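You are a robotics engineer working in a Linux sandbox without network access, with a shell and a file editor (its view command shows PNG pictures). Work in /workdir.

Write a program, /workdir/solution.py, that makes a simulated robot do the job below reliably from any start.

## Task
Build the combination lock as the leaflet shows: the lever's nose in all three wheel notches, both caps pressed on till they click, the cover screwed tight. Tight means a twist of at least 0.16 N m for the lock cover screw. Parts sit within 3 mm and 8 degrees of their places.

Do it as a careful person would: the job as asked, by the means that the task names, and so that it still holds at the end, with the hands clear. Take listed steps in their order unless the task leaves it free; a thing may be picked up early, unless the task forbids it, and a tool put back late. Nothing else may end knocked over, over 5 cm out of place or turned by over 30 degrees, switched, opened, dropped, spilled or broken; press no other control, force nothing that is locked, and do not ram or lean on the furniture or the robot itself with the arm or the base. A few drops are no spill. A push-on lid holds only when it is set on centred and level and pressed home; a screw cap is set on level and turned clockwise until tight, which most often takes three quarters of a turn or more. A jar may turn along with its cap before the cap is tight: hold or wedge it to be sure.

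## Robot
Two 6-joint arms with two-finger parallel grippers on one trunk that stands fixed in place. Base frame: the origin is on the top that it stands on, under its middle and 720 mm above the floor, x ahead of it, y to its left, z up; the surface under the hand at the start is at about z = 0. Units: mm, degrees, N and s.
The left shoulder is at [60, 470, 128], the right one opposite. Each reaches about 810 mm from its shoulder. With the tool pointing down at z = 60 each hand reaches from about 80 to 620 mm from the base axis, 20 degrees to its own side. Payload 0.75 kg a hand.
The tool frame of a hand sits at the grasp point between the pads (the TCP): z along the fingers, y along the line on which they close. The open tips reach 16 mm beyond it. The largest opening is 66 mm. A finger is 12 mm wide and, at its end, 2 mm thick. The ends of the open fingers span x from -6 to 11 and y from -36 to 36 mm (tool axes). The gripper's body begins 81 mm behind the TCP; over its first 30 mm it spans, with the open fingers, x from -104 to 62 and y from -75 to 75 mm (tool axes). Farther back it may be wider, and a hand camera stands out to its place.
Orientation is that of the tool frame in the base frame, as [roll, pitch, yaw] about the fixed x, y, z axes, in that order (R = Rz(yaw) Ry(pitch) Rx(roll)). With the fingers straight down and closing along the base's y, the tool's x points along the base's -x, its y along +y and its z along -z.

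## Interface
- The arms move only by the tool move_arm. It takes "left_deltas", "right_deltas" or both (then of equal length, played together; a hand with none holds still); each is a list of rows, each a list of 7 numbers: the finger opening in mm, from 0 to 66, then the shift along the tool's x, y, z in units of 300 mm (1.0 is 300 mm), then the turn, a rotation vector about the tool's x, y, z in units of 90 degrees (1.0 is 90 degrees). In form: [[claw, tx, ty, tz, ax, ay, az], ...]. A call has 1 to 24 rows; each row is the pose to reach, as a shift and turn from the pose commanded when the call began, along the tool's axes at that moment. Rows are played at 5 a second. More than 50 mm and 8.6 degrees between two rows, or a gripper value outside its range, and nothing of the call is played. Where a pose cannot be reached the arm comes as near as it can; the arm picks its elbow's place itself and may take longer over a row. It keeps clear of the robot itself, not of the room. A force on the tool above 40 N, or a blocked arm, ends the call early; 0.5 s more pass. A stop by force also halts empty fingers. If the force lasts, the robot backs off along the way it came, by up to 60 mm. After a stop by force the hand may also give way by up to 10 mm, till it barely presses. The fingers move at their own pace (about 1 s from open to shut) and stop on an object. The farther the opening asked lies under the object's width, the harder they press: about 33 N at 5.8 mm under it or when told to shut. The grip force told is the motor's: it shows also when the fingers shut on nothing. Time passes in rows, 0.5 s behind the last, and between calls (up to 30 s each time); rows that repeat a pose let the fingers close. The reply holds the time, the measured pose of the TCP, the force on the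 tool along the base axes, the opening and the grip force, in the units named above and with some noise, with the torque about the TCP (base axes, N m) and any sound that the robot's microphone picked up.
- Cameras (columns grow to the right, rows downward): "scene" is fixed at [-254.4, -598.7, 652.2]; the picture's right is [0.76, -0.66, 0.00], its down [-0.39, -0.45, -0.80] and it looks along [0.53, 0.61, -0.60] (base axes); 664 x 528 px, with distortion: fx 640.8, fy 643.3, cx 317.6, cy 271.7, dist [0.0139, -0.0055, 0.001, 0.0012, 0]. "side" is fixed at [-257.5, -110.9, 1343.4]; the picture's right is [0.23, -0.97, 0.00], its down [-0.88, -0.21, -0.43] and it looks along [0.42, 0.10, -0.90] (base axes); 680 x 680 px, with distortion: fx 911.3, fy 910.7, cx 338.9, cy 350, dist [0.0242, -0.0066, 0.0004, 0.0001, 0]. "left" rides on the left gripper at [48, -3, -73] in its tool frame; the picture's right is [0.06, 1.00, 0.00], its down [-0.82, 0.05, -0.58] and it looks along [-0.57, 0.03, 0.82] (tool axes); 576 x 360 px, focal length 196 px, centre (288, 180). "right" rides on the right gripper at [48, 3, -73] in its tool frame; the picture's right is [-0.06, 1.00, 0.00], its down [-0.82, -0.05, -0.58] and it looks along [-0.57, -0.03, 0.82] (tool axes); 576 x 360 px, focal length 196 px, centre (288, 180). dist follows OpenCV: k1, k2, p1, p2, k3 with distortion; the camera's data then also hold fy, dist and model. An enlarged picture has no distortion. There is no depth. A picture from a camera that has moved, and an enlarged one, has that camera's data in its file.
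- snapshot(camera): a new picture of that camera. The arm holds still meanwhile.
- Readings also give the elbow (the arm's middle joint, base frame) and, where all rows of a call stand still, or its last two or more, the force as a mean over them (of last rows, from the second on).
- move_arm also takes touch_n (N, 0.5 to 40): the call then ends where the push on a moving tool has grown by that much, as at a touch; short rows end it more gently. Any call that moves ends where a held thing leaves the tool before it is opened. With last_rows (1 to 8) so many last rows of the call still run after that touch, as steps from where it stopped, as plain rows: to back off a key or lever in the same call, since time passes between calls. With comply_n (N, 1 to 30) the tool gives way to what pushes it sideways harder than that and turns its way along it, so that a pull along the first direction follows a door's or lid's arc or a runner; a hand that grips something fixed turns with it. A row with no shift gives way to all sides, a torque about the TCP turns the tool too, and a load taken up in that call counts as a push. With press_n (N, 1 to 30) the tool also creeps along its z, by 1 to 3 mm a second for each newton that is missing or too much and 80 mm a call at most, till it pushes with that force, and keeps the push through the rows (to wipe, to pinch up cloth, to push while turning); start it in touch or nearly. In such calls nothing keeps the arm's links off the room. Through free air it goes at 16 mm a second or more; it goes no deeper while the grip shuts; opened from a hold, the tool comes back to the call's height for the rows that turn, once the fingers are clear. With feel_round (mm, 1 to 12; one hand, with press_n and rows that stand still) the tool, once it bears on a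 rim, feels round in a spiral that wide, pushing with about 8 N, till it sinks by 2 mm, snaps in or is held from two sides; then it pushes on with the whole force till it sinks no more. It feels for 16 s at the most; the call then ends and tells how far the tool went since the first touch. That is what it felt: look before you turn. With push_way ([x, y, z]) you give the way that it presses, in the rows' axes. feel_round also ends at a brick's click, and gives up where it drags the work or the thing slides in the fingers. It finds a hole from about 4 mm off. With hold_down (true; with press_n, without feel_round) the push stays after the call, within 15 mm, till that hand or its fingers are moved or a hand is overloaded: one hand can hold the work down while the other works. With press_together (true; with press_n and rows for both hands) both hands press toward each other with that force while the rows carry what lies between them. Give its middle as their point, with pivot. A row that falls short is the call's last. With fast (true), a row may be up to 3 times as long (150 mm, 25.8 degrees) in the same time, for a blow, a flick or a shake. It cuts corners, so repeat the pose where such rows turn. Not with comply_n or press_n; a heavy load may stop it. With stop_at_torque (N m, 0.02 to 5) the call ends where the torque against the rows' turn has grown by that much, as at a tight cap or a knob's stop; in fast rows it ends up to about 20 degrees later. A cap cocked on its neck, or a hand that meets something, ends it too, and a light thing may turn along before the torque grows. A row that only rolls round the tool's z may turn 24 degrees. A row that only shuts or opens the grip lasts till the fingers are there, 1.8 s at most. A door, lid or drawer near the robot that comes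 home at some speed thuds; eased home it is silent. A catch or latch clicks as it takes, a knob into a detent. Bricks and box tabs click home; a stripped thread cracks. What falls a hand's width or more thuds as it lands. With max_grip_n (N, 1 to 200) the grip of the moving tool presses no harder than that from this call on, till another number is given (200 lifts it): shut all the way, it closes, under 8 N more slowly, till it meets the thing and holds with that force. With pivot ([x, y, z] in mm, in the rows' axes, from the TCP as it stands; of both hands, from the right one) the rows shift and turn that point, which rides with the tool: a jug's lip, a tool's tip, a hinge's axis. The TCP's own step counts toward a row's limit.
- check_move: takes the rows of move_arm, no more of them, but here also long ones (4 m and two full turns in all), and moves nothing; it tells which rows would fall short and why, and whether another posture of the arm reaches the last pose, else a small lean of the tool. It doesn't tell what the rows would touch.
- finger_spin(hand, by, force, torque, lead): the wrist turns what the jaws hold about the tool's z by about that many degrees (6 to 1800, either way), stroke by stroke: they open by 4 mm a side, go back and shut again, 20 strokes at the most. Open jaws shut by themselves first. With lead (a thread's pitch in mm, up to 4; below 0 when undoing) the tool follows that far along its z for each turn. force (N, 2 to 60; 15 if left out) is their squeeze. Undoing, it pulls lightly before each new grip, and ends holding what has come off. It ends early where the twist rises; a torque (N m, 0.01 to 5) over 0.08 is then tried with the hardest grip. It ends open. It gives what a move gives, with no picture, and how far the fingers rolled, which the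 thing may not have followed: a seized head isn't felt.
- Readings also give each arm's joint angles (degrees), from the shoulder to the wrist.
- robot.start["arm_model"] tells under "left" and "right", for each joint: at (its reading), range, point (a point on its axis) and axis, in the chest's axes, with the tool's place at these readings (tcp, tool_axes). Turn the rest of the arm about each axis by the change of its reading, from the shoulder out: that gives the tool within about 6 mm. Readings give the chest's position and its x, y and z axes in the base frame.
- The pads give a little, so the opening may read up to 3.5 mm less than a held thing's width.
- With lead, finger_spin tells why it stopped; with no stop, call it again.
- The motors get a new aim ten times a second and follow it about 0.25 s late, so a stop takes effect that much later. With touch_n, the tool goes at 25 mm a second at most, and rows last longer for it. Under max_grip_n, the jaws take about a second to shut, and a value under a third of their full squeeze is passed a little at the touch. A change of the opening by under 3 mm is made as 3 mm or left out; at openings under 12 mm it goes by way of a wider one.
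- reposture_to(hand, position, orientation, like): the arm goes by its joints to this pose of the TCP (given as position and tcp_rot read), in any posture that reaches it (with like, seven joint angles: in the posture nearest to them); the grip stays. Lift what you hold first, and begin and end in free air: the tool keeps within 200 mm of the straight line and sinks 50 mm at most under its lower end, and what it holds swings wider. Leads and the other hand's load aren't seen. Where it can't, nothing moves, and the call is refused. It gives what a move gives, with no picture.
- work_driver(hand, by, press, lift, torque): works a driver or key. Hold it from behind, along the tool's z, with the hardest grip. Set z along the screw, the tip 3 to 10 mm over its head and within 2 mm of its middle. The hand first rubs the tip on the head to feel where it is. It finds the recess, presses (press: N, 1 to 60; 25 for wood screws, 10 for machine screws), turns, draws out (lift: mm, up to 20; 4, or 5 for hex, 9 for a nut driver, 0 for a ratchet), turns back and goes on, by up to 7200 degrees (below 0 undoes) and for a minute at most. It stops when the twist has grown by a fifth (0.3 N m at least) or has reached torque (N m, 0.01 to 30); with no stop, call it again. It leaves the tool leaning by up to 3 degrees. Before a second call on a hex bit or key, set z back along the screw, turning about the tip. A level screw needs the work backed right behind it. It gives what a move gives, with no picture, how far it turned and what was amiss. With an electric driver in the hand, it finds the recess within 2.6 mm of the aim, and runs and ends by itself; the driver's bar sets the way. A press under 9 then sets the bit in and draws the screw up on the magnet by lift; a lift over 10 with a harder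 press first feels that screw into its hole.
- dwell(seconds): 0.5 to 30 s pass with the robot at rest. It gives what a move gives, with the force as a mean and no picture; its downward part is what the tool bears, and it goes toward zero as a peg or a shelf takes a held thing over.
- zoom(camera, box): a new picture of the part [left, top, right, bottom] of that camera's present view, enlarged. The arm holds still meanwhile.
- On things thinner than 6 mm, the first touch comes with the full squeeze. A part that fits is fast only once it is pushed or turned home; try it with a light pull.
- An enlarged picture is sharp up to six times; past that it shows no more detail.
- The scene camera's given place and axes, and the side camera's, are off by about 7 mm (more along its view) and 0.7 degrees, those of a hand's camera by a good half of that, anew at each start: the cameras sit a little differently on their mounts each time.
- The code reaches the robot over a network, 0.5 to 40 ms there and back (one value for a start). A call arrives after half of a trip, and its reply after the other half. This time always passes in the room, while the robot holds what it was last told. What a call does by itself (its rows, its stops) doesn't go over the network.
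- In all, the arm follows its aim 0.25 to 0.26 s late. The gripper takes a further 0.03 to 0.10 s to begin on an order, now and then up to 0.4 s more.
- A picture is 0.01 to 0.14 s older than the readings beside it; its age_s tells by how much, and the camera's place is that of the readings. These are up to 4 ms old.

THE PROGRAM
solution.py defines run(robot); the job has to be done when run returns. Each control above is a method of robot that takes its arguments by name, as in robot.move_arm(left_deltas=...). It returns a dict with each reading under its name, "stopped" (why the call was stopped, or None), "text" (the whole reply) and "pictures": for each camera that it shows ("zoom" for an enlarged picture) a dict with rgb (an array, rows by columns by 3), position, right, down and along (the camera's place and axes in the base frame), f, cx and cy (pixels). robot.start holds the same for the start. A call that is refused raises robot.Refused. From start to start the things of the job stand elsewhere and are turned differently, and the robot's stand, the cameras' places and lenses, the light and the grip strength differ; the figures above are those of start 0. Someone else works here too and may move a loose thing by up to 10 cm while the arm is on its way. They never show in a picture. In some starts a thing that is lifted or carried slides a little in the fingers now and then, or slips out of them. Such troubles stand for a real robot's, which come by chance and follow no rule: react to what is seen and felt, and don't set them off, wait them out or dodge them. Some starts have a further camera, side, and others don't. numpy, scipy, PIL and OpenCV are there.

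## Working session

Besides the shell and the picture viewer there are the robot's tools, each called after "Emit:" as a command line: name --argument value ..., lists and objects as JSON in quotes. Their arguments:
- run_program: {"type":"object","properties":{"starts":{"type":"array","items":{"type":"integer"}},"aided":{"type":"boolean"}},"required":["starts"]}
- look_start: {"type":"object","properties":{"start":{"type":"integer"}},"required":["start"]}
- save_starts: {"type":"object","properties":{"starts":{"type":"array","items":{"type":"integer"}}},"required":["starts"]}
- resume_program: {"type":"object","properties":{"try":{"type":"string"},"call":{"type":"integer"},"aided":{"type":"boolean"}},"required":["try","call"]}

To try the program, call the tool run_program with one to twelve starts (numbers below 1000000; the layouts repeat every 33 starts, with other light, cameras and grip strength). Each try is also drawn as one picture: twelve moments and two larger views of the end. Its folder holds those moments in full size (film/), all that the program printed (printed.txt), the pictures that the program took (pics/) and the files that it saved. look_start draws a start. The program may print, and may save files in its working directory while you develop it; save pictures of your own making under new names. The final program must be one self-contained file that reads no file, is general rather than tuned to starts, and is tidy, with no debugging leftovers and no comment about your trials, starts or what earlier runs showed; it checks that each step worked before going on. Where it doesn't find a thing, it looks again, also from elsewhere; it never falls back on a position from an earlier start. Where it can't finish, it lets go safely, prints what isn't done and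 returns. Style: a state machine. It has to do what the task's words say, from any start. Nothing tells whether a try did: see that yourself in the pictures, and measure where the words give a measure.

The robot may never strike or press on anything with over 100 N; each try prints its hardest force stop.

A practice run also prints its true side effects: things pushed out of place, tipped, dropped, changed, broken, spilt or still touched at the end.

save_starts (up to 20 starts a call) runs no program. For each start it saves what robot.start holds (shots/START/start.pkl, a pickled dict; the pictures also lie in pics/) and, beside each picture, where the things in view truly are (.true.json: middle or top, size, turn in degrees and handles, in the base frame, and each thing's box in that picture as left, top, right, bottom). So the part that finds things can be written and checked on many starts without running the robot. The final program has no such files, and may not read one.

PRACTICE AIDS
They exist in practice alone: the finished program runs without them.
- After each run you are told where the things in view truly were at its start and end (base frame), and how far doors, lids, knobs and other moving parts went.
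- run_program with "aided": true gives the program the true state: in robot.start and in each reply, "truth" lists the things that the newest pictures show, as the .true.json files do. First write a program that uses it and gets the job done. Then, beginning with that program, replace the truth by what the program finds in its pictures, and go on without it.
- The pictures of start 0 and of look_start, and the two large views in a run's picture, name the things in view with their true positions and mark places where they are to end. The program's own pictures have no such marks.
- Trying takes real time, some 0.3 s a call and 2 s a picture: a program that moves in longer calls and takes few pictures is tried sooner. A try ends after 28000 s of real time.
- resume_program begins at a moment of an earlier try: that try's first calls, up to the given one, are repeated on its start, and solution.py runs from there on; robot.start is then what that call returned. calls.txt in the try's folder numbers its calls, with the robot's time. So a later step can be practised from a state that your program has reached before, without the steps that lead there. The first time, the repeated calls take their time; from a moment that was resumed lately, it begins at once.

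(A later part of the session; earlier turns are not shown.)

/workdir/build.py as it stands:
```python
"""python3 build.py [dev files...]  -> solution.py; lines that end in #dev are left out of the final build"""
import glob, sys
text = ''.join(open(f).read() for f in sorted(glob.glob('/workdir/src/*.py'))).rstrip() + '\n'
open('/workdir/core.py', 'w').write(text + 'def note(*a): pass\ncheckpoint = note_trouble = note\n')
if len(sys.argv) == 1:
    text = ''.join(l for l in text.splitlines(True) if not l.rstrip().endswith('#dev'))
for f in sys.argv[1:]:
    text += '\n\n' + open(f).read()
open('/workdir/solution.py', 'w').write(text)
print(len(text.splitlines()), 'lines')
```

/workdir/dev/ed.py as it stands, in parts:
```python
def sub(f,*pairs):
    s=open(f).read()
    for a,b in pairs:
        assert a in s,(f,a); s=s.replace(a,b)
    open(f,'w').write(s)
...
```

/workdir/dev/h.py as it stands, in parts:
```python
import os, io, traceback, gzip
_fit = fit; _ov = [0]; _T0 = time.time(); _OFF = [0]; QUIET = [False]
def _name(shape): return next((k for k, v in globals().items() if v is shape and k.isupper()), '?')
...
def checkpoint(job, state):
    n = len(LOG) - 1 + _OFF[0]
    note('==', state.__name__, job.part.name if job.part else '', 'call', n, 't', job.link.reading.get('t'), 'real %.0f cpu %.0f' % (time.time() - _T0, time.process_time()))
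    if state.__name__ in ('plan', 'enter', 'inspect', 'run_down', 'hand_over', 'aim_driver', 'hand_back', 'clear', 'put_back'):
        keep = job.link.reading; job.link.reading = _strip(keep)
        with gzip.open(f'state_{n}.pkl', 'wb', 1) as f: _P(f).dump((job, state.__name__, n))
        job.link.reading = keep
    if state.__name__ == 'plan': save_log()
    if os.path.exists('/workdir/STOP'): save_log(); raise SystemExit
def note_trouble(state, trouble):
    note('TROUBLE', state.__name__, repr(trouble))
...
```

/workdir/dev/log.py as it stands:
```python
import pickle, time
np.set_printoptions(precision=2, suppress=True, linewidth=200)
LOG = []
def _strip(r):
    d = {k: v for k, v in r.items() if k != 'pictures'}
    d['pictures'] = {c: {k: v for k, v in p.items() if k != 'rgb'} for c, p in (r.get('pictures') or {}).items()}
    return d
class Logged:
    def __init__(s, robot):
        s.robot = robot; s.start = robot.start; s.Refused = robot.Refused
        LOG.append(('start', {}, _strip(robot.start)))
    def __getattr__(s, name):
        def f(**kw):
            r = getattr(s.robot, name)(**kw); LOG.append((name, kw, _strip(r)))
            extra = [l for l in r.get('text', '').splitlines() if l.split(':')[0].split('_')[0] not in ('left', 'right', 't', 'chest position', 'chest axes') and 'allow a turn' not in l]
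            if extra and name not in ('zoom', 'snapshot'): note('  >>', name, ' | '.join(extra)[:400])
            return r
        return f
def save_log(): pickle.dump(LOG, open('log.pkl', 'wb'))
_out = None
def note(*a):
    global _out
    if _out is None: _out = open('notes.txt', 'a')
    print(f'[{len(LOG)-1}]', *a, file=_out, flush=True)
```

```bash
cd /workdir && cat src/80_job.py
```

```text
# ---------------------------------------------------------------- the job

NUDGES = [(-1.3, 0), (1.3, 0), (0, 1.3), (0, -1.3), (0, 0), (-2.6, 0), (2.6, 0),
          (-1.5, 1.8), (1.5, -1.8), (-1.5, -1.8), (1.5, 1.8)]
TIGHT_TORQUE, SCREW_HEAD, MAX_TROUBLES = 0.33, (0, 0, 4.1), 12


class Job(Handling):
    """The state machine: every state is a method that returns the next one."""

    def __init__(self, robot):
        super().__init__(robot)
        self.slack_screws = [part for part in self.bench.parts if part.kind is screw]
        self.driver_home = self.fetch = None
        self.shunned, self.troubles = [], []
        self.laps = self.pecks = self.clicks = 0
        self.tries = Counter()
        self.over_seat = self.felt_home = self.looked_closer = False

    def run(self, state):
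        while state:
            try:
                checkpoint(self, state) #dev
                state = state()
            except (Trouble, ValueError, IndexError, cv2.error) as trouble:
                note_trouble(state, trouble) #dev
                state = self.recover(state, trouble)
        self.report()

    def recover(self, failed, trouble):
        """The state to go on with after a step has failed."""
        self.troubles.append(str(trouble))
        if self.move:
            self.shunned += [pose @ self.move.grip for pose in (self.move.start, self.move.goal)]
        if len(self.troubles) > MAX_TROUBLES + 4:
            return None
        return self.clear if self.held is None or failed == self.put_back else self.put_back

    def count(self, step, most):
        """Give up on a step that keeps coming round."""
        self.tries[step] += 1
        if self.tries[step] > most:
            raise Trouble(f'too many tries to {step} the {self.part.name}')

    def report(self):
        undone = [f'fit the {part.name}' for part in self.bench.parts if not part.fitted]
        undone += [f'tighten {part.name}' for part in self.slack_screws]
        if self.fetch and not self.driver_is_home():
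            undone.append('put the screwdriver back')
        if undone:
            print(f'Not done: {", ".join(undone)}. The last trouble: {self.troubles[-1]}.')
        else:
            print('The lock is built.')

    def driver_is_home(self):
        pose = self.bench.driver.pose
        return pose is not None and (norm(apply(pose, DRIVER.middle) - apply(self.driver_home, DRIVER.middle)) < 20
                                     and angle_between(pose[:3, Z], self.driver_home[:3, Z]) < 12)

    # ------------------------------------------------------------ finding things

    def survey(self):
        """Photograph the bench with both hands, calibrate them and find all things."""
        views = []
        self.laps += 1
        self.move = None
        for arm in self.arms:
            self.park(self.partner(arm))
            arm.opening, arm.mount = WIDE_OPEN, arm.told_mount
            arm.regain_step()
            box = (SURVEY_BOX * np.tile(arm.frame, 2)).astype(int).tolist()
            for joints in survey_postures(arm, self.laps - 1):
                if not arm.follow(([joints], 40)):
                    raise Trouble('the arm was stopped during the survey')
                views.append(View(arm, self.link.call('zoom', camera=arm.side, box=box)['pictures']['zoom']))
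            arm.follow(([arm.inverse(parking(arm))], 40))
        error = calibrate(self.arms, views)
        note('CAL', error, [arm.offset for arm in self.arms]) #dev
        if error > 1.5:
            raise Trouble('the cameras could not be calibrated')
        self.bench.take_stock(Survey(views))
        edge_maps.cache_clear()
        if not self.fetch:
            self.driver_home = self.bench.driver.pose
        self.tries.clear()
        return self.choose

    def choose(self):
        part = next((part for part in self.bench.parts if not part.fitted), self.bench.driver)
        if part is not self.part:
            self.part, self.shunned, self.clicks = part, [], self.link.clicks
            self.tries.clear()
        if not self.slack_screws and self.driver_is_home():
            return self.finish
        return self.plan

    def plan(self):
        """Choose arm and grip, and a place to set the part down if no one grip takes it all the way."""
        part, bench, finishers = self.part, self.bench, self.arms
        self.move = None
        if part.pose is None:
            return self.look_closer
        self.count('plan for', 10)
        if part is not bench.driver:
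            goal = self.lock @ part.target
        elif self.slack_screws:
            finishers = [max(self.arms, key=lambda arm: norm(arm.shoulder - bench.lock.middle))]
            goal = shift(300, 0, 210) @ rot(Z, 90 * finishers[0].sign) @ rot(Y, 60) @ shift(z=-120)
        else:
            goal = self.driver_home
        for trim in (0, 8, 16):
            self.space = bench.space(part, trim)
            self.space.shunned = self.shunned
            task = self.space, self.arms, finishers, part.kind, part.pose, goal
            move = plan_move(*task, [])
            if move.cost > 2 * MOVE_COST:
                move = plan_move(*task, self.stations())
            if np.isfinite(move.cost):
                break
        else:
            raise Trouble(f'no grip leads the {part.name} to its place')
        self.move, part.pose = move, move.start
        m = move; note('PLAN', part.name, m.arm.side, round(m.cost, 1), 'final' if m.final else m.goal[:3, 3], 'tilts', [round(float(angle_between((p @ m.grip)[:3, 2], -UP))) for p in (m.start, m.goal)], m.arm.inverse(m.start @ m.grip).round(), m.arm.inverse(m.goal @ m.grip).round(), 'pt', inv(m.grip)[:3, 3]) #dev
        self.park(self.partner(move.arm))
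        return self.preview if part.kind is cover and move.final else self.approach

    def preview(self):
        """Sight the lock from where the cover will go on, since the cover will hide it."""
        seat = inv(self.lock) @ self.move.goal
        self.hover(self.arm, shift(z=HOVER) @ self.move.goal @ self.move.grip, jaw_opening(self.move.width))
        self.sight_lock()
        self.move.goal = self.lock @ seat
        return self.approach

    def approach(self):
        """Bring the open hand over the part and see exactly how it lies."""
        part, move = self.part, self.move
        self.hover(self.arm, shift(z=HOVER) @ part.pose @ move.grip, jaw_opening(move.width))
        view = look(self.arm, part.shape, part.pose, 10)
        spread = (3, 3, 0.7, 0.3, 0.3, 4)
        found = fit(part.shape, part.pose, [view], spread, 2.5, others=self.others)
        note('AT', part.name, round(found.score, 2), found.seen) #dev
        if part.kind in HOLLOW_KINDS:
            flipped = fit(part.shape, found.pose @ part.shape.flip, [view], spread, 1.5, others=self.others)
            note('  hollow', round(hollowness(part.shape, found.pose, [view], self.others), 2), 'flipped', round(flipped.score, 2), round(part.pose[2, 2], 1)) #dev
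            if flipped.score - found.score > 0.3 * hollowness(part.shape, found.pose, [view], self.others) + 0.02:
                part.pose = flipped.pose
                return self.plan
        if found.score < (0.25 if self.looked_closer else 0.42):
            part.leads.insert(0, part.middle[:2])
            return self.look_closer
        part.pose = found.pose
        return self.grasp

    def look_closer(self):
        """Go to the next spot where the part may be, and look at it from several sides."""
        part, bench, views = self.part, self.bench, []
        part.pose = self.move = None
        if not part.leads:
            raise Trouble(f'the {part.name} is not to be seen')
        spot = part.leads.pop(0)
        self.space = bench.space()
        point = np.r_[spot, min(self.space.height[map_cells(spot)], 85) + 5]
        arm, tools = max(((arm, self.space.vantages(arm, point)) for arm in self.arms),
                         key=lambda option: len(option[1]) - norm(option[0].shoulder - point) / 1000)
        self.park(self.partner(arm))
        arm.opening = WIDE_OPEN
        for tool in tools:
            self.travel(arm, tool)
            views.append(take_view(arm, point + (part.shape.radius + 25) * STAR))
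        self.looked_closer = bench.identify(part, spot, views)
        return self.plan

    # ------------------------------------------------------------ picking and placing

    def grasp(self):
        part, move, arm = self.part, self.move, self.arm
        grasp = part.pose @ move.grip
        clear = apply(part.pose, part.shape.corners)[:, Z].max() - apply(grasp, (0, 0, FINGER_TIP))[Z] + 3
        arm.land(grasp, 1.3, clear, tries=3)
        arm.grip(0)
        miss = apply(inv(arm.pose), grasp[:3, 3]) * (1, 0, 1)
        note('  grip', arm.read('grip_width'), arm.read('grip_force'), 'miss', miss) #dev
        if not -6 < arm.read('grip_width') - move.width < 1.5:
            raise Trouble(f'the fingers did not close on the {part.name} as they should')
        self.held = self.gripped = shift(*miss) @ inv(move.grip)
        self.looked_closer = False
        self.rise(arm, HOVER)
        if move.final and part.kind is not driver:
            return self.align
        return self.hand_over if move.final and self.slack_screws else self.set_down

    def set_down(self):
        part, move, arm = self.part, self.move, self.arm
        self.carry(shift(z=24) @ move.goal)
        arm.land(shift(z=9) @ move.goal @ inv(self.held), 2.0, tries=2)
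        corners = apply(move.goal, part.shape.corners)
        part.pose = shift(z=min(self.space.height[map_cells(corners)].max() - corners[:, Z].min(), 0)) @ move.goal
        tool = part.pose @ inv(self.held)
        arm.go(shift(z=1 + self.least_lift(shift(z=1) @ tool, 4)) @ tool, 3)
        self.let_go()
        view = look(arm, part.shape, part.pose, 15)
        found = likeliest([fit(part.shape, part.pose, [view], (reach, reach, 0.3, 0.3, 0.3, 8), reach, others=self.others)
                           for reach in (2.5, 7)])
        note('DOWN', part.name, round(found.score, 2)) #dev
        part.pose, part.leads = found.pose, []
        return self.choose

    # ------------------------------------------------------------ fitting a part

    def align(self):
        part = self.part
        self.seat = shift(z=-part.drop) @ inv(self.lock) @ self.move.goal
        self.nudge, self.pecks, self.felt_home = np.zeros(2), 0, False
        self.carry(shift(z=part.entry + 26) @ self.lock @ self.seat)
        self.over_seat = True
        self.arm.land(self.home(part.entry + 12), 1.0, tries=1)
        self.sight_held()
        return self.enter

    def enter(self):
        """Bring the part onto its pin or into its hole."""
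        part = self.part
        self.arm.land(self.home(part.entry + 3), 0.8)
        if not self.lower(part.entry - 5) and self.height() > part.entry - 2:
            return self.peck
        return {post_cap: self.press, lever_cap: self.press, screw: self.push_in}.get(part.kind, self.insert)

    def peck(self):
        """Lift off the rim and aim a little to the side."""
        arm = self.arm
        arm.go(self.home(self.part.entry + 12), 6)
        if self.pecks == len(NUDGES):
            raise Trouble(f'the {self.part.name} does not find its way in')
        if not arm.in_step:
            arm.regain_step()
        self.sight_held()
        self.nudge = apply(rot(Z, heading(arm.pose[:3, X])), (*NUDGES[self.pecks], 0))[:2]
        self.pecks += 1
        note('  PECK', self.nudge) #dev
        return self.enter

    def press(self):
        """Push a cap on until it clicks."""
        for depth in (1, 4, 7, 10, 13):
            if self.link.clicks == self.clicks:
                self.lower(-depth)
        if self.link.clicks == self.clicks:
            return self.peck
        self.arm.go(self.home(self.height()), 5)
        self.let_go()
        return self.inspect

    def push_in(self):
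        """Push a screw down its hole until it stands on the thread."""
        for height in self.part.drop - np.array([2, 5, 8, 11]):
            self.lower(height)
            if self.height() > height + 5:
                break
        if self.height() > self.part.drop + 3.5:
            return self.peck
        self.arm.go(self.home(self.height() - 1), 3)
        self.let_go()
        return self.run_down

    def insert(self):
        """Take the part down as far as the fingers can follow it."""
        part = self.part
        lowest = self.least_lift(self.home(), part.drop + 1)
        for height in np.r_[np.arange(self.height() - 8, lowest + 2, -8), lowest]:
            if not self.lower(height, (0, 4)) and not self.wiggle(height):
                break
        self.felt_home = self.height() < 2.5
        self.let_go()
        return self.inspect

    def run_down(self):
        """Turn the standing screw in with the fingertips, stroke by stroke."""
        opening, choices = jaw_opening(11), []
        self.count('turn in', 3)
        tools = rot(Z, np.arange(0, 360, 5)) @ shift(z=FINGER_TIP + 0.7) @ DOWN @ shift(x=-1)
        for arm in self.arms:
            rolls = np.nan_to_num(arm.inverse(self.lock @ self.part.seat @ tools)[:, 5], nan=999)
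            tool = tools[abs(rolls + 150 * arm.sign).argmin()]
            cost = self.space.posture_cost(arm, shift(z=np.array([0, 45])) @ self.lock @ self.part.seat @ tool).max()
            choices.append((cost + (arm is not self.arm), arm, tool))
        _, arm, tool = min(choices, key=lambda choice: choice[0])
        self.move.arm = arm
        self.park(self.partner(arm))
        self.hover(arm, shift(z=30) @ self.lock @ self.part.seat @ tool, opening)
        self.sight_seated()
        arm.land(self.lock @ self.part.seat @ tool, 0.7, clear=12)
        for _ in range(8):
            if arm.grip(0) < 7:
                raise Trouble(f'the fingers missed the head of {self.part.name}')
            arm.roll(300 * arm.sign)
            note('  stroke', arm.read('grip_width'), arm.read('torque'), (arm.pose @ inv(tool))[:3, 3] - (self.lock @ self.part.seat)[:3, 3]) #dev
            arm.grip(opening)
            arm.roll(-300 * arm.sign)
        self.rise(arm, 30)
        return self.inspect

    def inspect(self):
        """See how the part sits in the lock; take it again if it sits wrong."""
        part = self.part
        self.over_seat = False
        view, height = self.sight_seated()
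        if part.kind is screw and (height > 3 or not self.tries['turn in']):
            return self.run_down
        twist = 0
        if part.kind is wheel:
            part.pose = find_notch(part.pose, view, self.others)
            twist = wrap(heading(part.pose[:3, X]) - heading(self.lock[:3, X]))
            note('NOTCH', round(twist, 1)) #dev
        if part.kind in (post_cap, lever_cap):
            good = self.link.clicks > self.clicks
        else:
            good = height < (6 if self.felt_home else 3.5) and abs(twist) < 2.5
        if not good:
            return self.plan
        if part.kind is bolt:
            self.follow_bolt(view)
        part.fitted = True
        self.bench.place_lock(self.lock)
        return self.choose

    def follow_bolt(self, view):
        """The lever and its cap go where the bolt's pin really is."""
        found = fit(BOLT, self.lock @ self.part.seat, [view], (0.7, 0.7, 0.05, 0.02, 0.02, 1), 1.5, others=self.others)
        change = inv(self.lock) @ found.pose @ inv(self.part.seat)
        note('BOLT', pose_step(inv(self.lock @ self.part.seat) @ found.pose)) #dev
        for rider in self.bench.parts:
            if rider.kind in (bolt, lever, lever_cap):
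                rider.seat = shift(*apply(change, rider.seat[:3, 3]) - rider.seat[:3, 3]) @ rider.seat

    # ------------------------------------------------------------ the screwdriver

    def hand_over(self):
        """Pass the screwdriver to the hand that will hold it from behind."""
        move, taker = self.move, self.partner(self.arm)
        self.fetch = move
        self.carry(shift(z=14) @ move.goal)
        self.arm.land(move.goal @ inv(self.held), 2, tries=1)
        grips = rot(Z, np.array([90, 270])) @ AXIAL_GRIP
        grip = grips[np.nanargmin(abs(taker.inverse(move.goal @ grips)[:, 5]))]
        self.take_over(Move(taker, move.goal, move.goal, grip, HANDLE_WIDTH), 100)
        return self.aim_driver

    def aim_driver(self):
        """Bring the tip over the head of the next screw."""
        arm, target = self.arm, self.slack_screws[0]
        self.count('aim', 14)
        head = apply(target.pose, SCREW_HEAD)
        pose = self.driving_pose(head)
        self.carry(shift(z=24) @ pose)
        arm.land(shift(z=10) @ pose @ inv(self.held), 1.0, tries=1)
        view = take_view(arm, head + 22 * STAR)
        self.sight_driver(view)
        found = fit(SCREW, target.pose, [view], (2, 2, 0.3, 0.1, 0.1, 0.1), 2.5, others=self.bench.others())
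        note('  tip in hand', self.held[:3, 3] - self.gripped[:3, 3], 'head', round(found.score, 2), found.pose[:3, 3] - target.pose[:3, 3]) #dev
        target.pose = found.pose
        return self.tighten

    def tighten(self):
        """Press the tip into the head and turn until the torque rises."""
        arm, target = self.arm, self.slack_screws[0]
        head = apply(target.pose, SCREW_HEAD)
        pose = self.driving_pose(head)
        note('  lean', angle_between(pose[:3, 2], UP)) #dev
        arm.land(shift(z=5) @ pose @ inv(self.held), 0.8)
        arm.go(shift(z=-12) @ pose @ inv(self.held), 3)
        note('  in', (arm.pose @ self.held)[:3, 3] - head, arm.read('wrist_force')) #dev
        joints = arm.inverse(shift(z=-12) @ pose @ rot(Z, -np.arange(4, 280, 4)) @ inv(self.held))
        if arm.send([arm.command_for(row) for row in joints], stop_at_torque=TIGHT_TORQUE):
            arm.aim = joints[-1]
        stalled = 'torque' in (self.link.reading['stopped'] or '')
        tip = (arm.pose @ self.held)[:3, 3] - head
        note('TIGHTEN', stalled, tip, 'turned', arm.joints[5] - joints[0, 5], self.link.reading['stopped']) #dev
        self.check_hold()
        arm.go(shift(z=16) @ arm.pose, 4)
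        if stalled and norm(tip[:2]) < 5 and tip[Z] < 3:
            self.slack_screws.pop(0)
        return self.aim_driver if self.slack_screws else self.hand_back

    def hand_back(self):
        """Give the screwdriver back to the hand that fetched it."""
        self.rise(self.arm, 20)
        self.carry(shift(z=14) @ self.move.start)
        self.arm.land(self.move.start @ inv(self.held), 2, tries=1)
        fetch = self.fetch
        self.take_over(Move(fetch.arm, fetch.start, fetch.start, fetch.grip, fetch.width), 70)
        return self.set_down

    # ------------------------------------------------------------ backing out and ending

    def put_back(self):
        """After a failed step, set down what is still in the fingers."""
        self.arm.grip(0)
        if self.holding():
            self.over_seat = False
            if self.move.width == HANDLE_WIDTH:
                self.hand_back()
            else:
                self.rise(self.arm, max(self.part.mouth + 8 - apply(self.arm.pose @ self.held, self.part.shape.corners)[:, Z].min(), 0))
            self.move.goal = plan_retreat(self.space, self.move, self.part.kind, self.stations())
            self.set_down()
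        return self.clear

    def clear(self):
        """Let go, and lift both hands away for a new look."""
        if self.move:
            if self.holding():
                self.feel_down()
            self.let_go()
            if self.over_seat:
                return self.inspect
        for arm in self.arms:
            self.rise(arm, max(170 - arm.pose[Z, 3], 0))
            arm.regain_step()
            try:
                self.park(arm)
            except Trouble:
                arm.follow(([arm.inverse(parking(arm))], 25))
        return self.survey if len(self.troubles) < MAX_TROUBLES else None

    def finish(self):
        self.space = self.bench.space()
        for arm in self.arms:
            self.park(arm)


def run(robot):
    job = Job(robot)
    job.run(job.survey)
```

```bash
cd /workdir && cat src/75_handling.py; cat dev/plan.py
```

```text
# ---------------------------------------------------------------- motions and sightings that the states share

LOW_WAYS, HIGH_WAYS = (0, 70, 110, 150, 190, 230, 270, 310), (130, 190, 230, 70, 0)
WIGGLES = (3, 0, 0), (-3, 0, 0), (0, 1.5, 0), (0, -1.5, 0), (0, 0, 1.5), (0, 0, -1.5), (6, 0, 0), (-6, 0, 0)
STAR = np.vstack([np.eye(3), -np.eye(3)])


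def look(arm, shape, pose, margin):
    """A picture that is enlarged round a thing."""
    return take_view(arm, (apply(pose, shape.corners)[:, None] + margin * STAR).reshape(-1, 3))


def likeliest(fits):
    """The first of some fits, unless another is clearly better."""
    return max(fits, key=lambda found: found.score + 0.03 * (found is fits[0]))


class Handling:
    """The arms, the bench and the part in hand."""

    def __init__(self, robot):
        self.link = Link(robot)
        self.arms = Arm(self.link, 'left'), Arm(self.link, 'right')
        self.bench = Bench()
        self.space = self.bench.space()
        self.part = self.move = None
        self.gripped = self.held = None     # the part's pose on the tool, as taken and as last seen
        self.seat = None                    # its place in the lock, turned the way it is held
        self.nudge = np.zeros(2)

    @property
    def arm(self):
        return self.move.arm

    @property
    def lock(self):
        return self.bench.lock.pose

    @property
    def others(self):
        return self.bench.others(self.part)

    def partner(self, arm):
        return self.arms[arm is self.arms[0]]

    def travel(self, arm, T, load=None):
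        """Take the hand, and the points of what it holds, to a pose by a clear way."""
        if not arm.in_step:
            arm.regain_step()
        if load is None:
            path = self.space.route(arm, T, hand_points(arm.opening), HIGH_WAYS)
        else:
            path = self.space.route(arm, T, np.vstack([hand_points(self.move.width), load]), LOW_WAYS)
        arm.trim = np.zeros(6)
        if not arm.follow((path[:1], 25), (path[1:-1], 40), (path[-1:], 18)):
            raise Trouble('the arm was stopped on its way')

    def park(self, arm):
        if norm(arm.pose[:3, 3] - parking(arm)[:3, 3]) > 30:
            self.travel(arm, parking(arm))

    def hover(self, arm, T, opening):
        arm.opening = opening
        self.travel(arm, shift(z=14) @ T)
        arm.land(T, 1.0, tries=1)

    def rise(self, arm, height):
        T = arm.forward(arm.aim)
        if not arm.go(arm.forward(raised(arm, T, T[Z, 3] + height)), 12):
            raise Trouble('the arm was stopped while rising')

    def holding(self):
        return self.held is not None and self.arm.read('grip_width') > 2

    def check_hold(self):
        if not self.holding():
            raise Trouble(f'the {self.part.name} is not in the fingers')

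    def carry(self, goal):
        self.travel(self.arm, goal @ inv(self.held), apply(self.held, self.part.shape.skin))
        self.check_hold()

    def let_go(self):
        self.held = None
        self.arm.grip(jaw_opening(self.move.width))
        self.rise(self.arm, HOVER)

    def feel_down(self):
        """Lower what is held until it rests on something."""
        arm = self.arm
        lowest = apply(arm.pose @ self.held, self.part.shape.corners)[:, Z].min()
        for _ in range(int(lowest / 5) + 1):
            if not arm.go(shift(z=-5) @ arm.forward(arm.aim), 5) or (arm.pose - arm.forward(arm.aim))[Z, 3] > 5:
                break

    def stations(self):
        return self.space.stations(self.part.kind, placed([self.bench.tray]))

    def least_lift(self, T, most):
        """How little above a pose the fingers have room to open."""
        lifts = np.arange(0, most + 0.1, 0.5)
        free = np.isfinite(self.space.crowding(shift(z=lifts - 0.8) @ T, hand_points(jaw_opening(self.move.width))))
        return lifts[free.argmax()] if free.any() else most

    def sight_lock(self, *views):
        """Correct the lock's place by a picture from where the hand is."""
        lid = next((part for part in self.bench.parts if part.kind is cover and part.fitted), None)
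        shape, place = (COVER, lid.seat) if lid else (BASE, np.eye(4))
        views = [look(self.arm, shape, self.lock @ place, 0), *views]
        others = self.others + placed([self.part])
        found = fit(shape, self.lock @ place, views, (2, 2, 0.02, 0.002, 0.002, 0.6), 2.0, others=others, slack=0.05)
        if found.seen > 80:
            self.bench.place_lock(found.pose @ inv(place))

    def sight_held(self):
        """Measure how the part sits in the fingers, where it may have slid down, and where the lock is."""
        part = self.part
        part.pose = self.arm.pose @ self.held
        view = look(self.arm, part.shape, part.pose, 10)
        view.gap = self.move.width + 2
        if part.kind is not cover:
            self.sight_lock(view)
        fits = [fit(part.shape, shift(z=-slid) @ view.tool @ self.gripped, [view], (1.0, 0.15, 0.6, 0.3, 1.5, 1.5), 1.5,
                    axes=view.tool) for slid in (0, 3, 6)]
        found = likeliest(fits)
        note('  HELD', pose_step(inv(view.tool) @ found.pose @ inv(self.gripped)), [round(f.score, 2) for f in fits]) #dev
        if found.score < 0.25:
            raise Trouble(f'the {part.name} sits askew in the fingers')
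        self.held = inv(view.tool) @ found.pose

    def sight_seated(self):
        """The pose of the part where it was let go in the lock, and its height over the seat."""
        part = self.part
        part.pose = self.lock @ self.seat
        view = look(self.arm, part.shape, part.pose, 10)
        self.sight_lock(view)
        seat = self.lock @ self.seat
        fits = [fit(part.shape, shift(z=high) @ seat, [view], (0.4, 0.4, 2, 1.5, 1.5, 4), 2.0, others=self.others)
                for high in (0, 4, 8)]
        found = likeliest(fits)
        note('SEATED', part.name, pose_step(inv(seat) @ found.pose), [round(f.score, 2) for f in fits]) #dev
        if found.score < 0.3:
            raise Trouble(f'the {part.name} is not in the lock')
        part.pose = found.pose
        return view, part.middle[Z] - apply(seat, part.shape.middle)[Z]

    def home(self, height=0.0):
        """The tool's pose with the held part over its seat."""
        return shift(*self.nudge, height) @ self.lock @ self.seat @ inv(self.held)

    def height(self):
        """How far the held part is above its seat."""
        return (self.arm.pose @ self.held - self.lock @ self.seat)[Z, 3]

    def lower(self, height, beyond=(0,)):
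        """Lower the held part, with further pushes if it lags; tells whether it went along."""
        for push in beyond:
            moved = self.arm.go(self.home(height - push), 3)
            note('  push', round(height, 1), push, self.arm.pose[:3, 3] - self.home(height)[:3, 3], self.arm.read('wrist_force'), self.arm.read('grip_width')) #dev
            self.check_hold()
            if not moved or self.height() < height + 3:
                return moved
        return False

    def wiggle(self, height):
        """Turn and rock the part a little while it is pushed down; tells whether it came free."""
        axis = self.lock @ self.seat
        height = max(height, self.height() - 6)
        for turn, x, y in WIGGLES:
            self.arm.go(axis @ shift(x, y) @ rot(Z, turn) @ inv(axis) @ self.home(height), 2)
            note('  wiggle', turn, x, y, self.height() - height, self.arm.read('wrist_force')) #dev
            if self.height() < height + 2.5:
                return self.lower(height)
        return False

    def sight_driver(self, *views):
        """Measure how the screwdriver sits in the fingers; it may have slid along its axis or sagged."""
        views = [look(self.arm, DRIVER, self.arm.pose @ self.held, 10), *views]
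        for view in views:
            view.gap = self.move.width + 2
        tool = views[0].tool
        pose = tool @ self.held
        found = likeliest([fit(DRIVER, pose @ shift(z=slid), views, (3, 1, 3, 1.5, 3, 1), 4, axes=tool, slack=0.05)
                           for slid in (0, -6, 6)])
        self.part.pose = fit(DRIVER, found.pose, views, (2, 1, 2, 1.5, 2, 1), 1, axes=tool, slack=0.05).pose
        note('  driver in hand', pose_step(inv(pose) @ self.part.pose), round(found.score, 2)) #dev
        self.held = inv(tool) @ self.part.pose

    def take_over(self, move, back):
        """Let the other hand take the screwdriver, coming at it along its fingers from `back` away."""
        giver, taker = self.arm, move.arm
        self.sight_driver()
        self.space = self.bench.space()
        self.hover(taker, self.part.pose @ move.grip @ shift(z=-back), jaw_opening(move.width) + 4)
        pose = giver.pose @ self.held
        fingers = finger_shape(round(giver.read('grip_width'), 1)), giver.pose
        found = fit(DRIVER, pose, [look(taker, DRIVER, pose, 10)], (2, 2, 1, 1.5, 1.5, 0.01), 4, axes=pose, others=[fingers])
        note('  in giver', pose_step(inv(pose) @ found.pose), round(found.score, 2)) #dev
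        grasp = found.pose @ move.grip
        reached = taker.go(grasp @ shift(z=-back), 8) and taker.go(grasp @ shift(z=-25), 8)
        taker.learn_trim(1.0)
        if not (reached and taker.go(grasp, 5) and 17 < taker.grip(0) < 36):
            taker.grip(jaw_opening(move.width) + 4)
            taker.go(grasp @ shift(z=-back), 8)
            raise Trouble('the second hand did not get hold of the screwdriver')
        giver.grip(jaw_opening(self.move.width) + 4)
        self.move, self.held, self.gripped = move, inv(move.grip), inv(move.grip)
        giver.go(giver.forward(giver.aim) @ shift(z=-100), 12)
        self.park(giver)
        self.space = self.bench.space(self.part)
        self.check_hold()

    def driving_pose(self, head):
        """The screwdriver's pose on a screw head, as upright as the arm can hold it, the wrist wound back."""
        arm = self.arm
        for lean in np.arange(0, 15, 1.0):
            poses = shift(*head) @ rot(Z, heading(head - arm.shoulder)) @ rot(Y, -lean) @ rot(Z, np.arange(0, 360, 10))
            wound = abs(np.nan_to_num(arm.inverse(poses @ inv(self.held))[:, 5], nan=999) + 140 * arm.sign)
            pose = poses[wound.argmin()]
            if np.isfinite(self.space.posture_cost(arm, shift(z=np.array([0, 24])) @ pose @ inv(self.held))).all():
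                return pose
        raise Trouble('a screw is out of reach for the screwdriver')


"""offline: plan and route every move of every layout on the detected maps (perfect arms)"""
from dev.off import *
from dev.fake import Fake
import core
runs=RUNS[int(sys.argv[1])::2] if sys.argv[1] in '01' else sys.argv[1:]
for run in runs:
    out,H,_=pickle.load(open(f'/tmp/det_{run}.pkl','rb')); job=Job(Fake(0)); B=job.bench; B.obstacles=H; t0=time.time(); line=[]
    for p in [B.lock,B.board,B.tray,B.driver]+B.parts: p.pose=out[p.name]
    job.driver_home=B.driver.pose
    def goto(arm,T,load=None):
        pts=hand_points(arm.opening) if load is None else np.vstack([hand_points(job.move.width),load])
        path=job.space.route(arm,T,pts,HIGH_WAYS if load is None else LOW_WAYS); arm.aim=path[-1]
    job.park=lambda arm: norm(arm.forward(arm.aim)[:3,3]-parking(arm)[:3,3])>30 and goto(arm,parking(arm))
    for a in job.arms: a.aim=a.inverse(parking(a))
    def one(p):
        job.part=p; job.tries.clear(); s=''
        while True:
            job.plan(); m=job.move; a=m.arm; s+=f'{a.side[0]}{m.cost:.0f}'; a.opening=jaw_opening(m.width); held=inv(m.grip); job.held=held
            stage[0]='to pick'; goto(a,shift(z=HOVER+14)@m.start@m.grip); a.aim=raised(a,m.start@m.grip,(m.start@m.grip)[2,3]+HOVER)
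            up=p.entry-p.drop+26 if m.final and p.kind is not driver else 14 if m.final and job.slack_screws else 24
            stage[0]='carry'; goto(a,shift(z=up)@m.goal@m.grip,apply(held,p.shape.skin)); p.pose=m.goal
            if m.final: return s
    stage=['']
    for p in B.parts+[B.driver]:
        try:
            s=one(p)
            if p.kind is driver:
                m=job.move; giver=m.arm; t=job.partner(giver); G=rot(Z,np.array([90,270]))@AXIAL_GRIP; g=G[np.nanargmin(abs(t.inverse(m.goal@G)[:,5]))]
                job.space=B.space(); stage[0]='taker'; goto(t,shift(z=14)@m.goal@g@shift(z=-100)); t.aim=t.inverse(m.goal@g)
                giver.aim=giver.inverse(m.goal@m.grip@shift(z=-100)); stage[0]='giver off'; job.park(giver); job.space=B.space(p)
                job.move=Move(t,m.goal,m.goal,g,32.); job.held=inv(g)
                for sc in job.slack_screws:
                    stage[0]='drive '+sc.name; P=job.driving_pose(apply(sc.pose,SCREW_HEAD)); s+=f' lean{angle_between(P[:3,2],UP):.0f}'
                    goto(t,shift(z=24)@P@g,apply(job.held,DRIVER.skin)); t.aim=t.inverse(shift(z=16)@P@rot(Z,-60)@g)
                T=t.forward(t.aim); t.aim=raised(t,T,T[2,3]+20); stage[0]='back'; goto(t,shift(z=14)@m.goal@g,apply(job.held,DRIVER.skin))
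                job.space=B.space(); stage[0]='cross'; goto(giver,shift(z=14)@m.goal@m.grip@shift(z=-70))
            if p.kind is driver or any(int(x)>(11 if len(s)>3 else 7) for x in __import__('re').findall(r'\d+',s)): line.append(f'{p.name[:3]}{p.name[-1]} {s}')
        except Trouble as e:
            line.append(f'{p.name}: !!{stage[0]} {e}')
        if p.kind is not driver: p.fitted=True; B.place_lock(B.lock.pose)
    print(run[9:],'%.0fs'%(time.time()-t0),'lock',B.lock.pose[:2,3].round(),' | '.join(line),flush=True)
```

```bash
cd /workdir && python3 - <<'E'
from dev.ed import sub
sub('dev/h.py', "    if os.path.exists('/workdir/STOP'): save_log(); raise SystemExit\n",
"""    if state.__name__ in ('survey', 'choose'): note('RSS', resource.getrusage(resource.RUSAGE_SELF).ru_maxrss // 1024)
    late = time.time() - _T0 > REAL_LIMIT and state.__name__ in ('choose', 'survey', 'plan', 'aim_driver')
    if os.path.exists('/workdir/STOP') or late or (len(job.troubles) >= TROUBLE_LIMIT and state.__name__ == 'survey'):
        note('WATCHDOG'); save_log(); return True
""")
sub('dev/h.py', "import os, io, traceback, gzip\n", "import os, io, traceback, gzip, resource\nREAL_LIMIT, TROUBLE_LIMIT = 4300, 4\n")
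sub('src/80_job.py', "                checkpoint(self, state) #dev\n", "                if checkpoint(self, state): break #dev\n")
E
python3 build.py dev/log.py dev/h.py; (timeout 500 ./py -W ignore dev/plan.py 0 > /tmp/plan0.txt 2>&1 &) ; timeout 500 ./py -W ignore dev/plan.py 1 > /tmp/plan1.txt 2>&1; sleep 5; cat /tmp/plan0.txt /tmp/plan1.txt
```

```text
2262 lines
2 34s lock [269.  74.] scr1 r12r9 | scr2 r12r9 | scrr r11 lean0 lean0
Traceback (most recent call last):
  File "/workdir/dev/plan.py", line 26, in <module>
    s=one(p)
  File "/workdir/dev/plan.py", line 18, in one
    job.plan(); m=job.move; a=m.arm; s+=f'{a.side[0]}{m.cost:.0f}'; a.opening=jaw_opening(m.width); held=inv(m.grip); job.held=held
                              ^^^^^
AttributeError: 'NoneType' object has no attribute 'arm'
4 25s lock [284.  67.] scr1 l12r9 | scr2 r12 | scrr r11 lean1 lean0
6 26s lock [278.  71.] scr1 r12r9 | scr2 l10 | scrr r11 lean1 lean0
12 41s lock [277. 123.] scr1 r16r8 | scr2 r21l11 | scrr r11 lean0 lean0
15 23s lock [280.  67.] scr1 r9 | scr2 l11 | scrr r11 lean1 lean0
17 24s lock [272.  71.] scr1 r12 | scr2 r19r9 | scrr r11 lean0 lean0
21 25s lock [278.  73.] scr1 r12r9 | scr2 r9 | scrr r15r11 lean0 lean0
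1 30s lock [276.  73.] posp r15r11l3 | scr1 r9 | scr2 r12r9 | scrr r15r11 lean0 lean0
7 30s lock [276. 172.] scr2 r12l9 | scrr r11 lean0 lean0
9 23s lock [283.  71.] levr r12r4 | scr1 r15r9 | scr2 r10 | scrr r11 lean1 lean0
13 23s lock [277.  69.] scr1 r12r9 | scr2 r12r9 | scrr r11 lean1 lean0
20 26s lock [282.  73.] posp r21l12l3 | scr1 l13r9 | scr2 r13r9 | scrr r11 lean1 lean0Traceback (most recent call last):
  File "<stdin>", line 2, in <module>
  File "/workdir/dev/ed.py", line 3, in sub
    for a,b in pairs:
        ^^^
ValueError: too many values to unpack (expected 2)
```

```bash
cd /workdir && cat src/60_space.py
```

```text
# ---------------------------------------------------------------- free space and planning in it

CELL, MAP_CORNER, MAP_SHAPE = 1.5, np.array([-150.0, -570.0]), (560, 880)
LEVELS = np.r_[0:30:2, 30:102:3, 102:200:12, 230, 600]
HOVER, MOVE_COST = 45.0, 3.0
BEST_UPWARD = np.array([0.12, 0, -1])   # in tool axes: a slight lean puts the camera more nearly overhead


def map_cells(points):
    cells = np.clip(np.rint((points[..., :2] - MAP_CORNER) / CELL), 0, np.subtract(MAP_SHAPE, 1)).astype(int)
    return cells[..., 0], cells[..., 1]


def draw_solids(things):
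    """A height map of (shape, pose) pairs."""
    height = np.zeros(MAP_SHAPE, np.float32)
    solids = [apply(pose, solid) for shape, pose in things for solid in shape.solids]
    for solid in sorted(solids, key=lambda corners: corners[:, Z].max()):
        outline = cv2.convexHull(np.rint(16 * (solid[:, 1::-1] - MAP_CORNER[::-1]) / CELL).astype(np.int32))
        cv2.fillConvexPoly(height, outline, float(solid[:, Z].max()), shift=4)
    return height


def reshaped(mask, operation, deep, wide):
    """A mask on the map, opened, closed or grown with an oval of this size."""
    oval = cv2.getStructuringElement(cv2.MORPH_ELLIPSE, (int(wide / CELL) | 1, int(deep / CELL) | 1))
    return cv2.morphologyEx(mask.astype(np.uint8), operation, oval)


def footprints(things, grow):
    return reshaped(draw_solids(things) > 0, cv2.MORPH_DILATE, 2 * grow + 1, 2 * grow + 1)


def robot_body():
    """The room that the robot keeps free round its mast and shoulders."""
    shape = Shape(50.0)
    for radius, top in ((56, 70), (38, 110), (20, 590)):
        shape.lathe((radius, 0), (radius, top))
    for side, (radius, top) in product((-1, 1), ((118, 80), (88, 130), (50, 190))):
        shape.lathe((radius, 0), (radius, top), at=(60, 470 * side))
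    return shape, np.eye(4)


def lattice(near, far, counts):
    """Points that fill the block between two four-cornered sections."""
    u, v, w = (t[:, None] for t in grid(*[np.linspace(0, 1, count) for count in counts]))
    a, b, c, d = near[:, None] * (1 - w) + far[:, None] * w
    return (a * (1 - u) + b * u) * (1 - v) + (d * (1 - u) + c * u) * v


@lru_cache(maxsize=None)
def hand_points(opening):
    blocks = []
    for side in (-1, 1):
        tip, knuckle, root, _ = finger_corners(opening, side)
        blocks += [lattice(tip, knuckle, (4, 2, 10)), lattice(knuckle, root, (5, 3, 4))]
    for spans in HOUSING:
        blocks.append(np.transpose(grid(*[np.linspace(a, b, int((b - a) / 22) + 2) for a, b in spans])))
    return np.vstack(blocks)


class Space:
    """Where things stand, as heights and as the room to the side at each level."""

    def __init__(self, obstacles, things):
        self.height = np.maximum(obstacles, draw_solids([robot_body(), *things]))
        self.shunned = []   # tool poses near which something went wrong
        self.rooms = np.array([(4 * CELL * np.minimum(cv2.distanceTransform(
            (self.height <= level).astype(np.uint8), cv2.DIST_L2, 5), 42)).astype(np.uint8) for level in LEVELS])

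    def room(self, points, below=0.0):
        """How far points, lowered by `below`, are from the nearest thing beside them."""
        cells, z = map_cells(points), points[..., Z] - below
        level = np.minimum(np.searchsorted(LEVELS, z), len(LEVELS) - 1)
        return np.where(z >= self.height[cells], self.rooms[level, *cells] / 4, 0)

    def crowding(self, tools, points, margin=0.0):
        """0 where points that ride with the tool have ample room, up to 1 where little; inf where they hit."""
        back = np.maximum(FINGER_TIP - points[:, Z], 0)
        spare = self.room(apply(tools, points), 0.3 + 0.05 * back + margin) - (0.5 + 0.05 * back + margin)
        tight = (1 - spare / (4 + 0.08 * back)).max(-1, initial=0)
        return np.where(tight < 1, tight ** 2, np.inf)

    def posture_cost(self, arm, tools):
        """How awkward tool poses are for an arm; inf where it cannot take them."""
        joints = np.nan_to_num(arm.inverse(tools), nan=999)
        slack = np.minimum(joints - JOINT_LOW, JOINT_HIGH - joints)
        cost = (2 * np.clip(1 - slack / 30, 0, 1) ** 2 + (joints * [0, 0, 0, 1 / 120, 0, 1 / 250]) ** 2).sum(-1)
        elbow_room = self.room(arm.frames(joints)[0][..., :3, 3])
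        return np.where((slack > 0).all(-1) & (elbow_room > 40), cost, np.inf)

    def hand_cost(self, arm, tools, openings):
        """The cost of bringing an open hand down to each of some tool poses."""
        cost = np.maximum(self.posture_cost(arm, tools), self.posture_cost(arm, shift(z=HOVER + 15) @ tools))
        for opening in set(openings):
            rows = np.flatnonzero((openings == opening) & np.isfinite(cost))
            for chunk in np.array_split(rows, len(rows) // 500 + 1):
                cost[chunk] += 4 * self.crowding(tools[chunk], hand_points(opening))
        for pose in self.shunned:
            probes = apply(tools, 20 * np.eye(3)) - apply(pose, 20 * np.eye(3))
            cost += 2 * np.exp(-(probes ** 2).sum((1, 2)) / 300)
        return cost

    def clearings(self, count, keep_off):
        """Level, open spots between the arms where a part can be set down."""
        x, y = grid(np.arange(90, 400, 10), np.arange(-160, 260, 10))
        cells = map_cells(np.c_[x, y])
        spots = np.c_[x, y, self.height[cells]]
        level = (ndimage.minimum_filter(self.height, 41)[cells] > spots[:, Z] - 1) & (spots[:, Z] < 15)
        level &= footprints(keep_off, 25)[cells] == 0
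        room = np.minimum(self.room(spots, -2), 60) + 0.5 * self.room(spots, -40)
        worth = np.where(level & (self.room(spots, -2) > 28), room - 0.3 * norm(spots[:, :2] - (130, 10), axis=1), -1e9)
        chosen = []
        while len(chosen) < count and worth.max() > -1e9:
            chosen.append(spots[worth.argmax()])
            worth[norm(spots - chosen[-1], axis=1) < 50] = -1e9
        return chosen

    def bears(self, shape, pose):
        """Whether a thing has a level floor under it and some room round it."""
        points = apply(pose, shape.skin)
        points[:, Z] = points[:, Z].min() + 2
        return np.ptp(self.height[map_cells(points)]) < 1 and self.room(points).min() > 8

    def stations(self, kind, keep_off):
        """Poses in which a part can be let go over a clearing."""
        fall = 4.5 if kind is screw else 1.5
        poses = [shift(*spot + fall * UP) @ rest for spot in self.clearings(4, keep_off) for rest in kind.attitudes(30)]
        return [pose for pose in poses if self.bears(kind.shape, pose)]

    def vantages(self, arm, point):
        """Tool poses from which the hand's camera sees a point from near by and from up to three sides."""
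        tools, way, slant = camera_poses(arm, point, 180)
        cost = self.hand_cost(arm, tools, np.full(len(tools), WIDE_OPEN)) + abs(slant - 25) / 8
        chosen = []
        while len(chosen) < 3 and np.isfinite(cost.min()):
            best = cost.argmin()
            chosen.append(tools[best])
            cost[abs(wrap(way - way[best])) < 80] = np.inf
        return chosen

    def route(self, arm, T, points, heights):
        """Waypoints to a pose, at the first of some heights that keeps the points of hand and load clear."""
        goal = arm.inverse(T)
        ends = arm.forward(np.array([arm.aim, goal]))
        probes = np.vstack([np.zeros(3), points[points[:, Z] > -10][::12]])
        middle = arm.inverse(shift(300, -150 * arm.sign, 220) @ DOWN)
        for margin, via, height in product((14, 4), ([], [middle]), heights):
            first, last = (raised(arm, end, height) for end in ends)
            path = np.array([arm.aim, first, *via, last, goal])
            if np.isnan(path).any():
                continue
            tools = arm.forward(arm.between(path, 15))
            away = norm((apply(tools, probes)[:, None] - apply(ends, probes))[..., :2], axis=-1).max(2).min(1)
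            tools, margins = tools[away > 6], np.minimum(margin, 0.4 * (away[away > 6, None] - 6))
            if np.isfinite(self.crowding(tools, points, margins) + self.posture_cost(arm, tools)).all():
                return path[1:]
        raise Trouble('there is no clear way')


def camera_poses(arm, point, distance):
    """Tool poses that show a point above the fingers, with the side and the slant from which each looks."""
    yaw, way, slant = grid(np.arange(0, 360, 15), np.arange(0, 360, 30), (8, 18, 28))
    looks = rot(Z, way) @ rot(Y, slant) @ rot(Z, yaw - way) @ DOWN @ shift(z=-distance) @ rot(Y, 10)
    return shift(*point) @ looks @ shift(*-arm.mount[:3, 3]), way, slant


def raised(arm, T, height):
    """Joints for a pose lifted to at least `height`, drawn in if the arm is too short."""
    if T[Z, 3] >= height:
        return arm.inverse(T)
    T = shift(z=height - T[Z, 3]) @ T
    wrist = apply(T, (0, 0, -HAND_LENGTH)) - arm.shoulder
    excess = max(norm(wrist[:2]) - np.sqrt(595 ** 2 - wrist[Z] ** 2), 0)
    return arm.inverse(shift(*-excess * unit(wrist[:2])) @ T)


def jaw_opening(width):
    return np.minimum(np.ceil(width + 10), WIDE_OPEN)


@dataclass
class Move:
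    """One pick and place: the part's pose at both ends and the tool's pose on the part."""
    arm: Arm
    start: np.ndarray
    goal: np.ndarray
    grip: np.ndarray
    width: float
    final: bool = False
    cost: float = 0.0


def grip_costs(space, arm, kind, poses, tilt_scale):
    """For each pose of a part and each grip the least cost, and the spin of the part that gives it."""
    turned = poses[:, None] @ kind.spins
    upward = np.einsum('psi,gij->psgj', turned[..., Z, :3], kind.grips[:, :3, :3])
    tilt, roll = angle_between(upward, -UP), 90 - angle_between(upward, np.eye(3)[Y])
    least_roll = abs(roll).min((1, 2), keepdims=True)
    pose, spin, grip = index = np.nonzero((tilt < 58) & (abs(roll) < least_roll + 8))
    cost = np.full(tilt.shape, np.inf)
    cost[index] = (space.hand_cost(arm, turned[pose, spin] @ kind.grips[grip], jaw_opening(kind.widths[grip]))
                   + (angle_between(upward[index], BEST_UPWARD) / tilt_scale) ** 2 + (roll[index] / 15) ** 2
                   + kind.costs[grip])
    return cost.min(1), cost.argmin(1)


def plan_retreat(space, move, kind, stations):
    """Where to set down a part that is in hand: on a clearing, else where it came from."""
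    poses = np.array([move.start, *(station @ spin for station in stations for spin in kind.spins)])
    tools = poses @ move.grip
    cost = (angle_between(tools[:, :3, Z], -UP) / 35) ** 2
    rows = np.flatnonzero((cost < 2.7) & (abs(tools[:, Z, Y]) < 0.3))
    cost = cost[rows] + space.hand_cost(move.arm, tools[rows], np.full(len(rows), jaw_opening(move.width)))
    cost[rows == 0] += 4 * MOVE_COST
    return poses[rows[cost.argmin()]] if np.isfinite(cost).any() else move.start


def plan_move(space, arms, finishers, kind, pose, seat, stations):
    """The first move of the cheapest chain that takes a part to its seat, by way of `stations` if need be.

    A part that leans on something is better set down level first.
    """
    poses = np.array([pose, *stations, seat])
    tables = []
    for arm in arms:
        loose, seated = grip_costs(space, arm, kind, poses[:-1], 35), grip_costs(space, arm, kind, poses[-1:], 14)
        tables.append([np.vstack(pair) for pair in zip(loose, seated)])
    cost, spin = map(np.array, zip(*tables))
    cost[[arm not in finishers for arm in arms], -1] = np.inf
    to_go = np.r_[np.full(len(poses) - 1, np.inf), 0]
    for _ in range(4):
        onward = cost + to_go[:, None]
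        to_go[1:-1] = MOVE_COST + (cost + onward.min(1, keepdims=True)).min((0, 2))[1:-1]
    onward[:, -1] += 4 * MOVE_COST * kind.leans(pose)
    total = MOVE_COST + cost[:, :1] + onward
    a, goal, g = np.unravel_index(total.argmin(), total.shape)
    return Move(arms[a], poses[0] @ kind.spins[spin[a, 0, g]], poses[goal] @ kind.spins[spin[a, goal, g]],
                kind.grips[g], kind.widths[g], goal == len(poses) - 1, total[a, goal, g])
```

```bash
cd /workdir && cat dev/ed.py && python3 - <<'E'
from dev.ed import sub
sub('dev/h.py', [("    if os.path.exists('/workdir/STOP'): save_log(); raise SystemExit\n",
"""    if state.__name__ in ('survey', 'choose'): note('RSS', resource.getrusage(resource.RUSAGE_SELF).ru_maxrss // 1024)
    late = time.time() - _T0 > REAL_LIMIT and state.__name__ in ('choose', 'survey', 'plan')
    if os.path.exists('/workdir/STOP') or late or (len(job.troubles) >= TROUBLE_LIMIT and state.__name__ == 'survey'):
        note('WATCHDOG'); save_log(); return True
"""), ("import os, io, traceback, gzip\n", "import os, io, traceback, gzip, resource\nREAL_LIMIT, TROUBLE_LIMIT = 4300, 4\n")])
sub('src/80_job.py', [("                checkpoint(self, state) #dev\n", "                if checkpoint(self, state): break #dev\n")])
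E
cat dev/off.py | head -30
```

```text
def sub(f,*pairs):
    s=open(f).read()
    for a,b in pairs:
        assert a in s,(f,a); s=s.replace(a,b)
    open(f,'w').write(s)
def cut(f,a,b,new):
    s=open(f).read(); i=s.index(a); j=s.index(b,i) if b else len(s); open(f,'w').write(s[:i]+new+s[j:])
"""offline access to logged runs"""
import pickle, glob, os, time, sys
from core import *
np.set_printoptions(precision=2, suppress=True, linewidth=200)
class _R: pass
def load(run, upto=None):
    if not run.startswith('/'): run = '/workdir/runs/' + run
    L = pickle.load(open(run + '/log.pkl', 'rb'))
    for c in ('left', 'right'): L[0][2]['pictures'].setdefault(c, {})['rgb'] = np.zeros((360, 576, 3), 'uint8')
    R = _R(); R.start = L[0][2]; link = Link(R); arms = [Arm(link, 'left'), Arm(link, 'right')]
    fs = sorted((f for f in glob.glob(run + '/pics/*.png') if '/000_' not in f), key=lambda f: int(os.path.basename(f).split('_')[0]))
    files = dict(zip([i for i, l in enumerate(L) if l[0] in ('snapshot', 'zoom')], fs))
    views = []; truth = {}
    for i, (n, kw, r) in enumerate(L[:upto]):
        if 'left_position' in r: link.reading = r
        for t in r.get('truth') or []:
            key = t['name']
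            if key in ('wheel spacer', 'lock cover screw'):
                k = 0
                while f'{key}{k}' in truth and norm(np.subtract(truth[f'{key}{k}']['centre'], t['centre'])) > 5: k += 1
                key = f'{key}{k}'
            truth.setdefault(key, t)
        if n in ('snapshot', 'zoom') and kw['camera'] in ('left', 'right'):
            p = dict(list(r['pictures'].values())[0]); p['rgb'] = cv2.imread(files[i])[..., ::-1].copy()
            v = View(arms[kw['camera'] == 'right'], p); v.i = i; v.kind = n; views.append(v)
    return L, arms, views, truth
def calibrated(run):
    L, arms, views, truth = load(run); f = f'/workdir/runs/{run}/cal.pkl'
    if not os.path.exists(f):
        Z_ = [v for v in views[:72] if v.kind == 'zoom']; e = calibrate(arms, Z_)Traceback (most recent call last):
  File "<stdin>", line 2, in <module>
  File "/workdir/dev/ed.py", line 4, in sub
    assert a in s,(f,a); s=s.replace(a,b)
           ^^^^^^
TypeError: 'in <string>' requires string as left operand, not tuple
```

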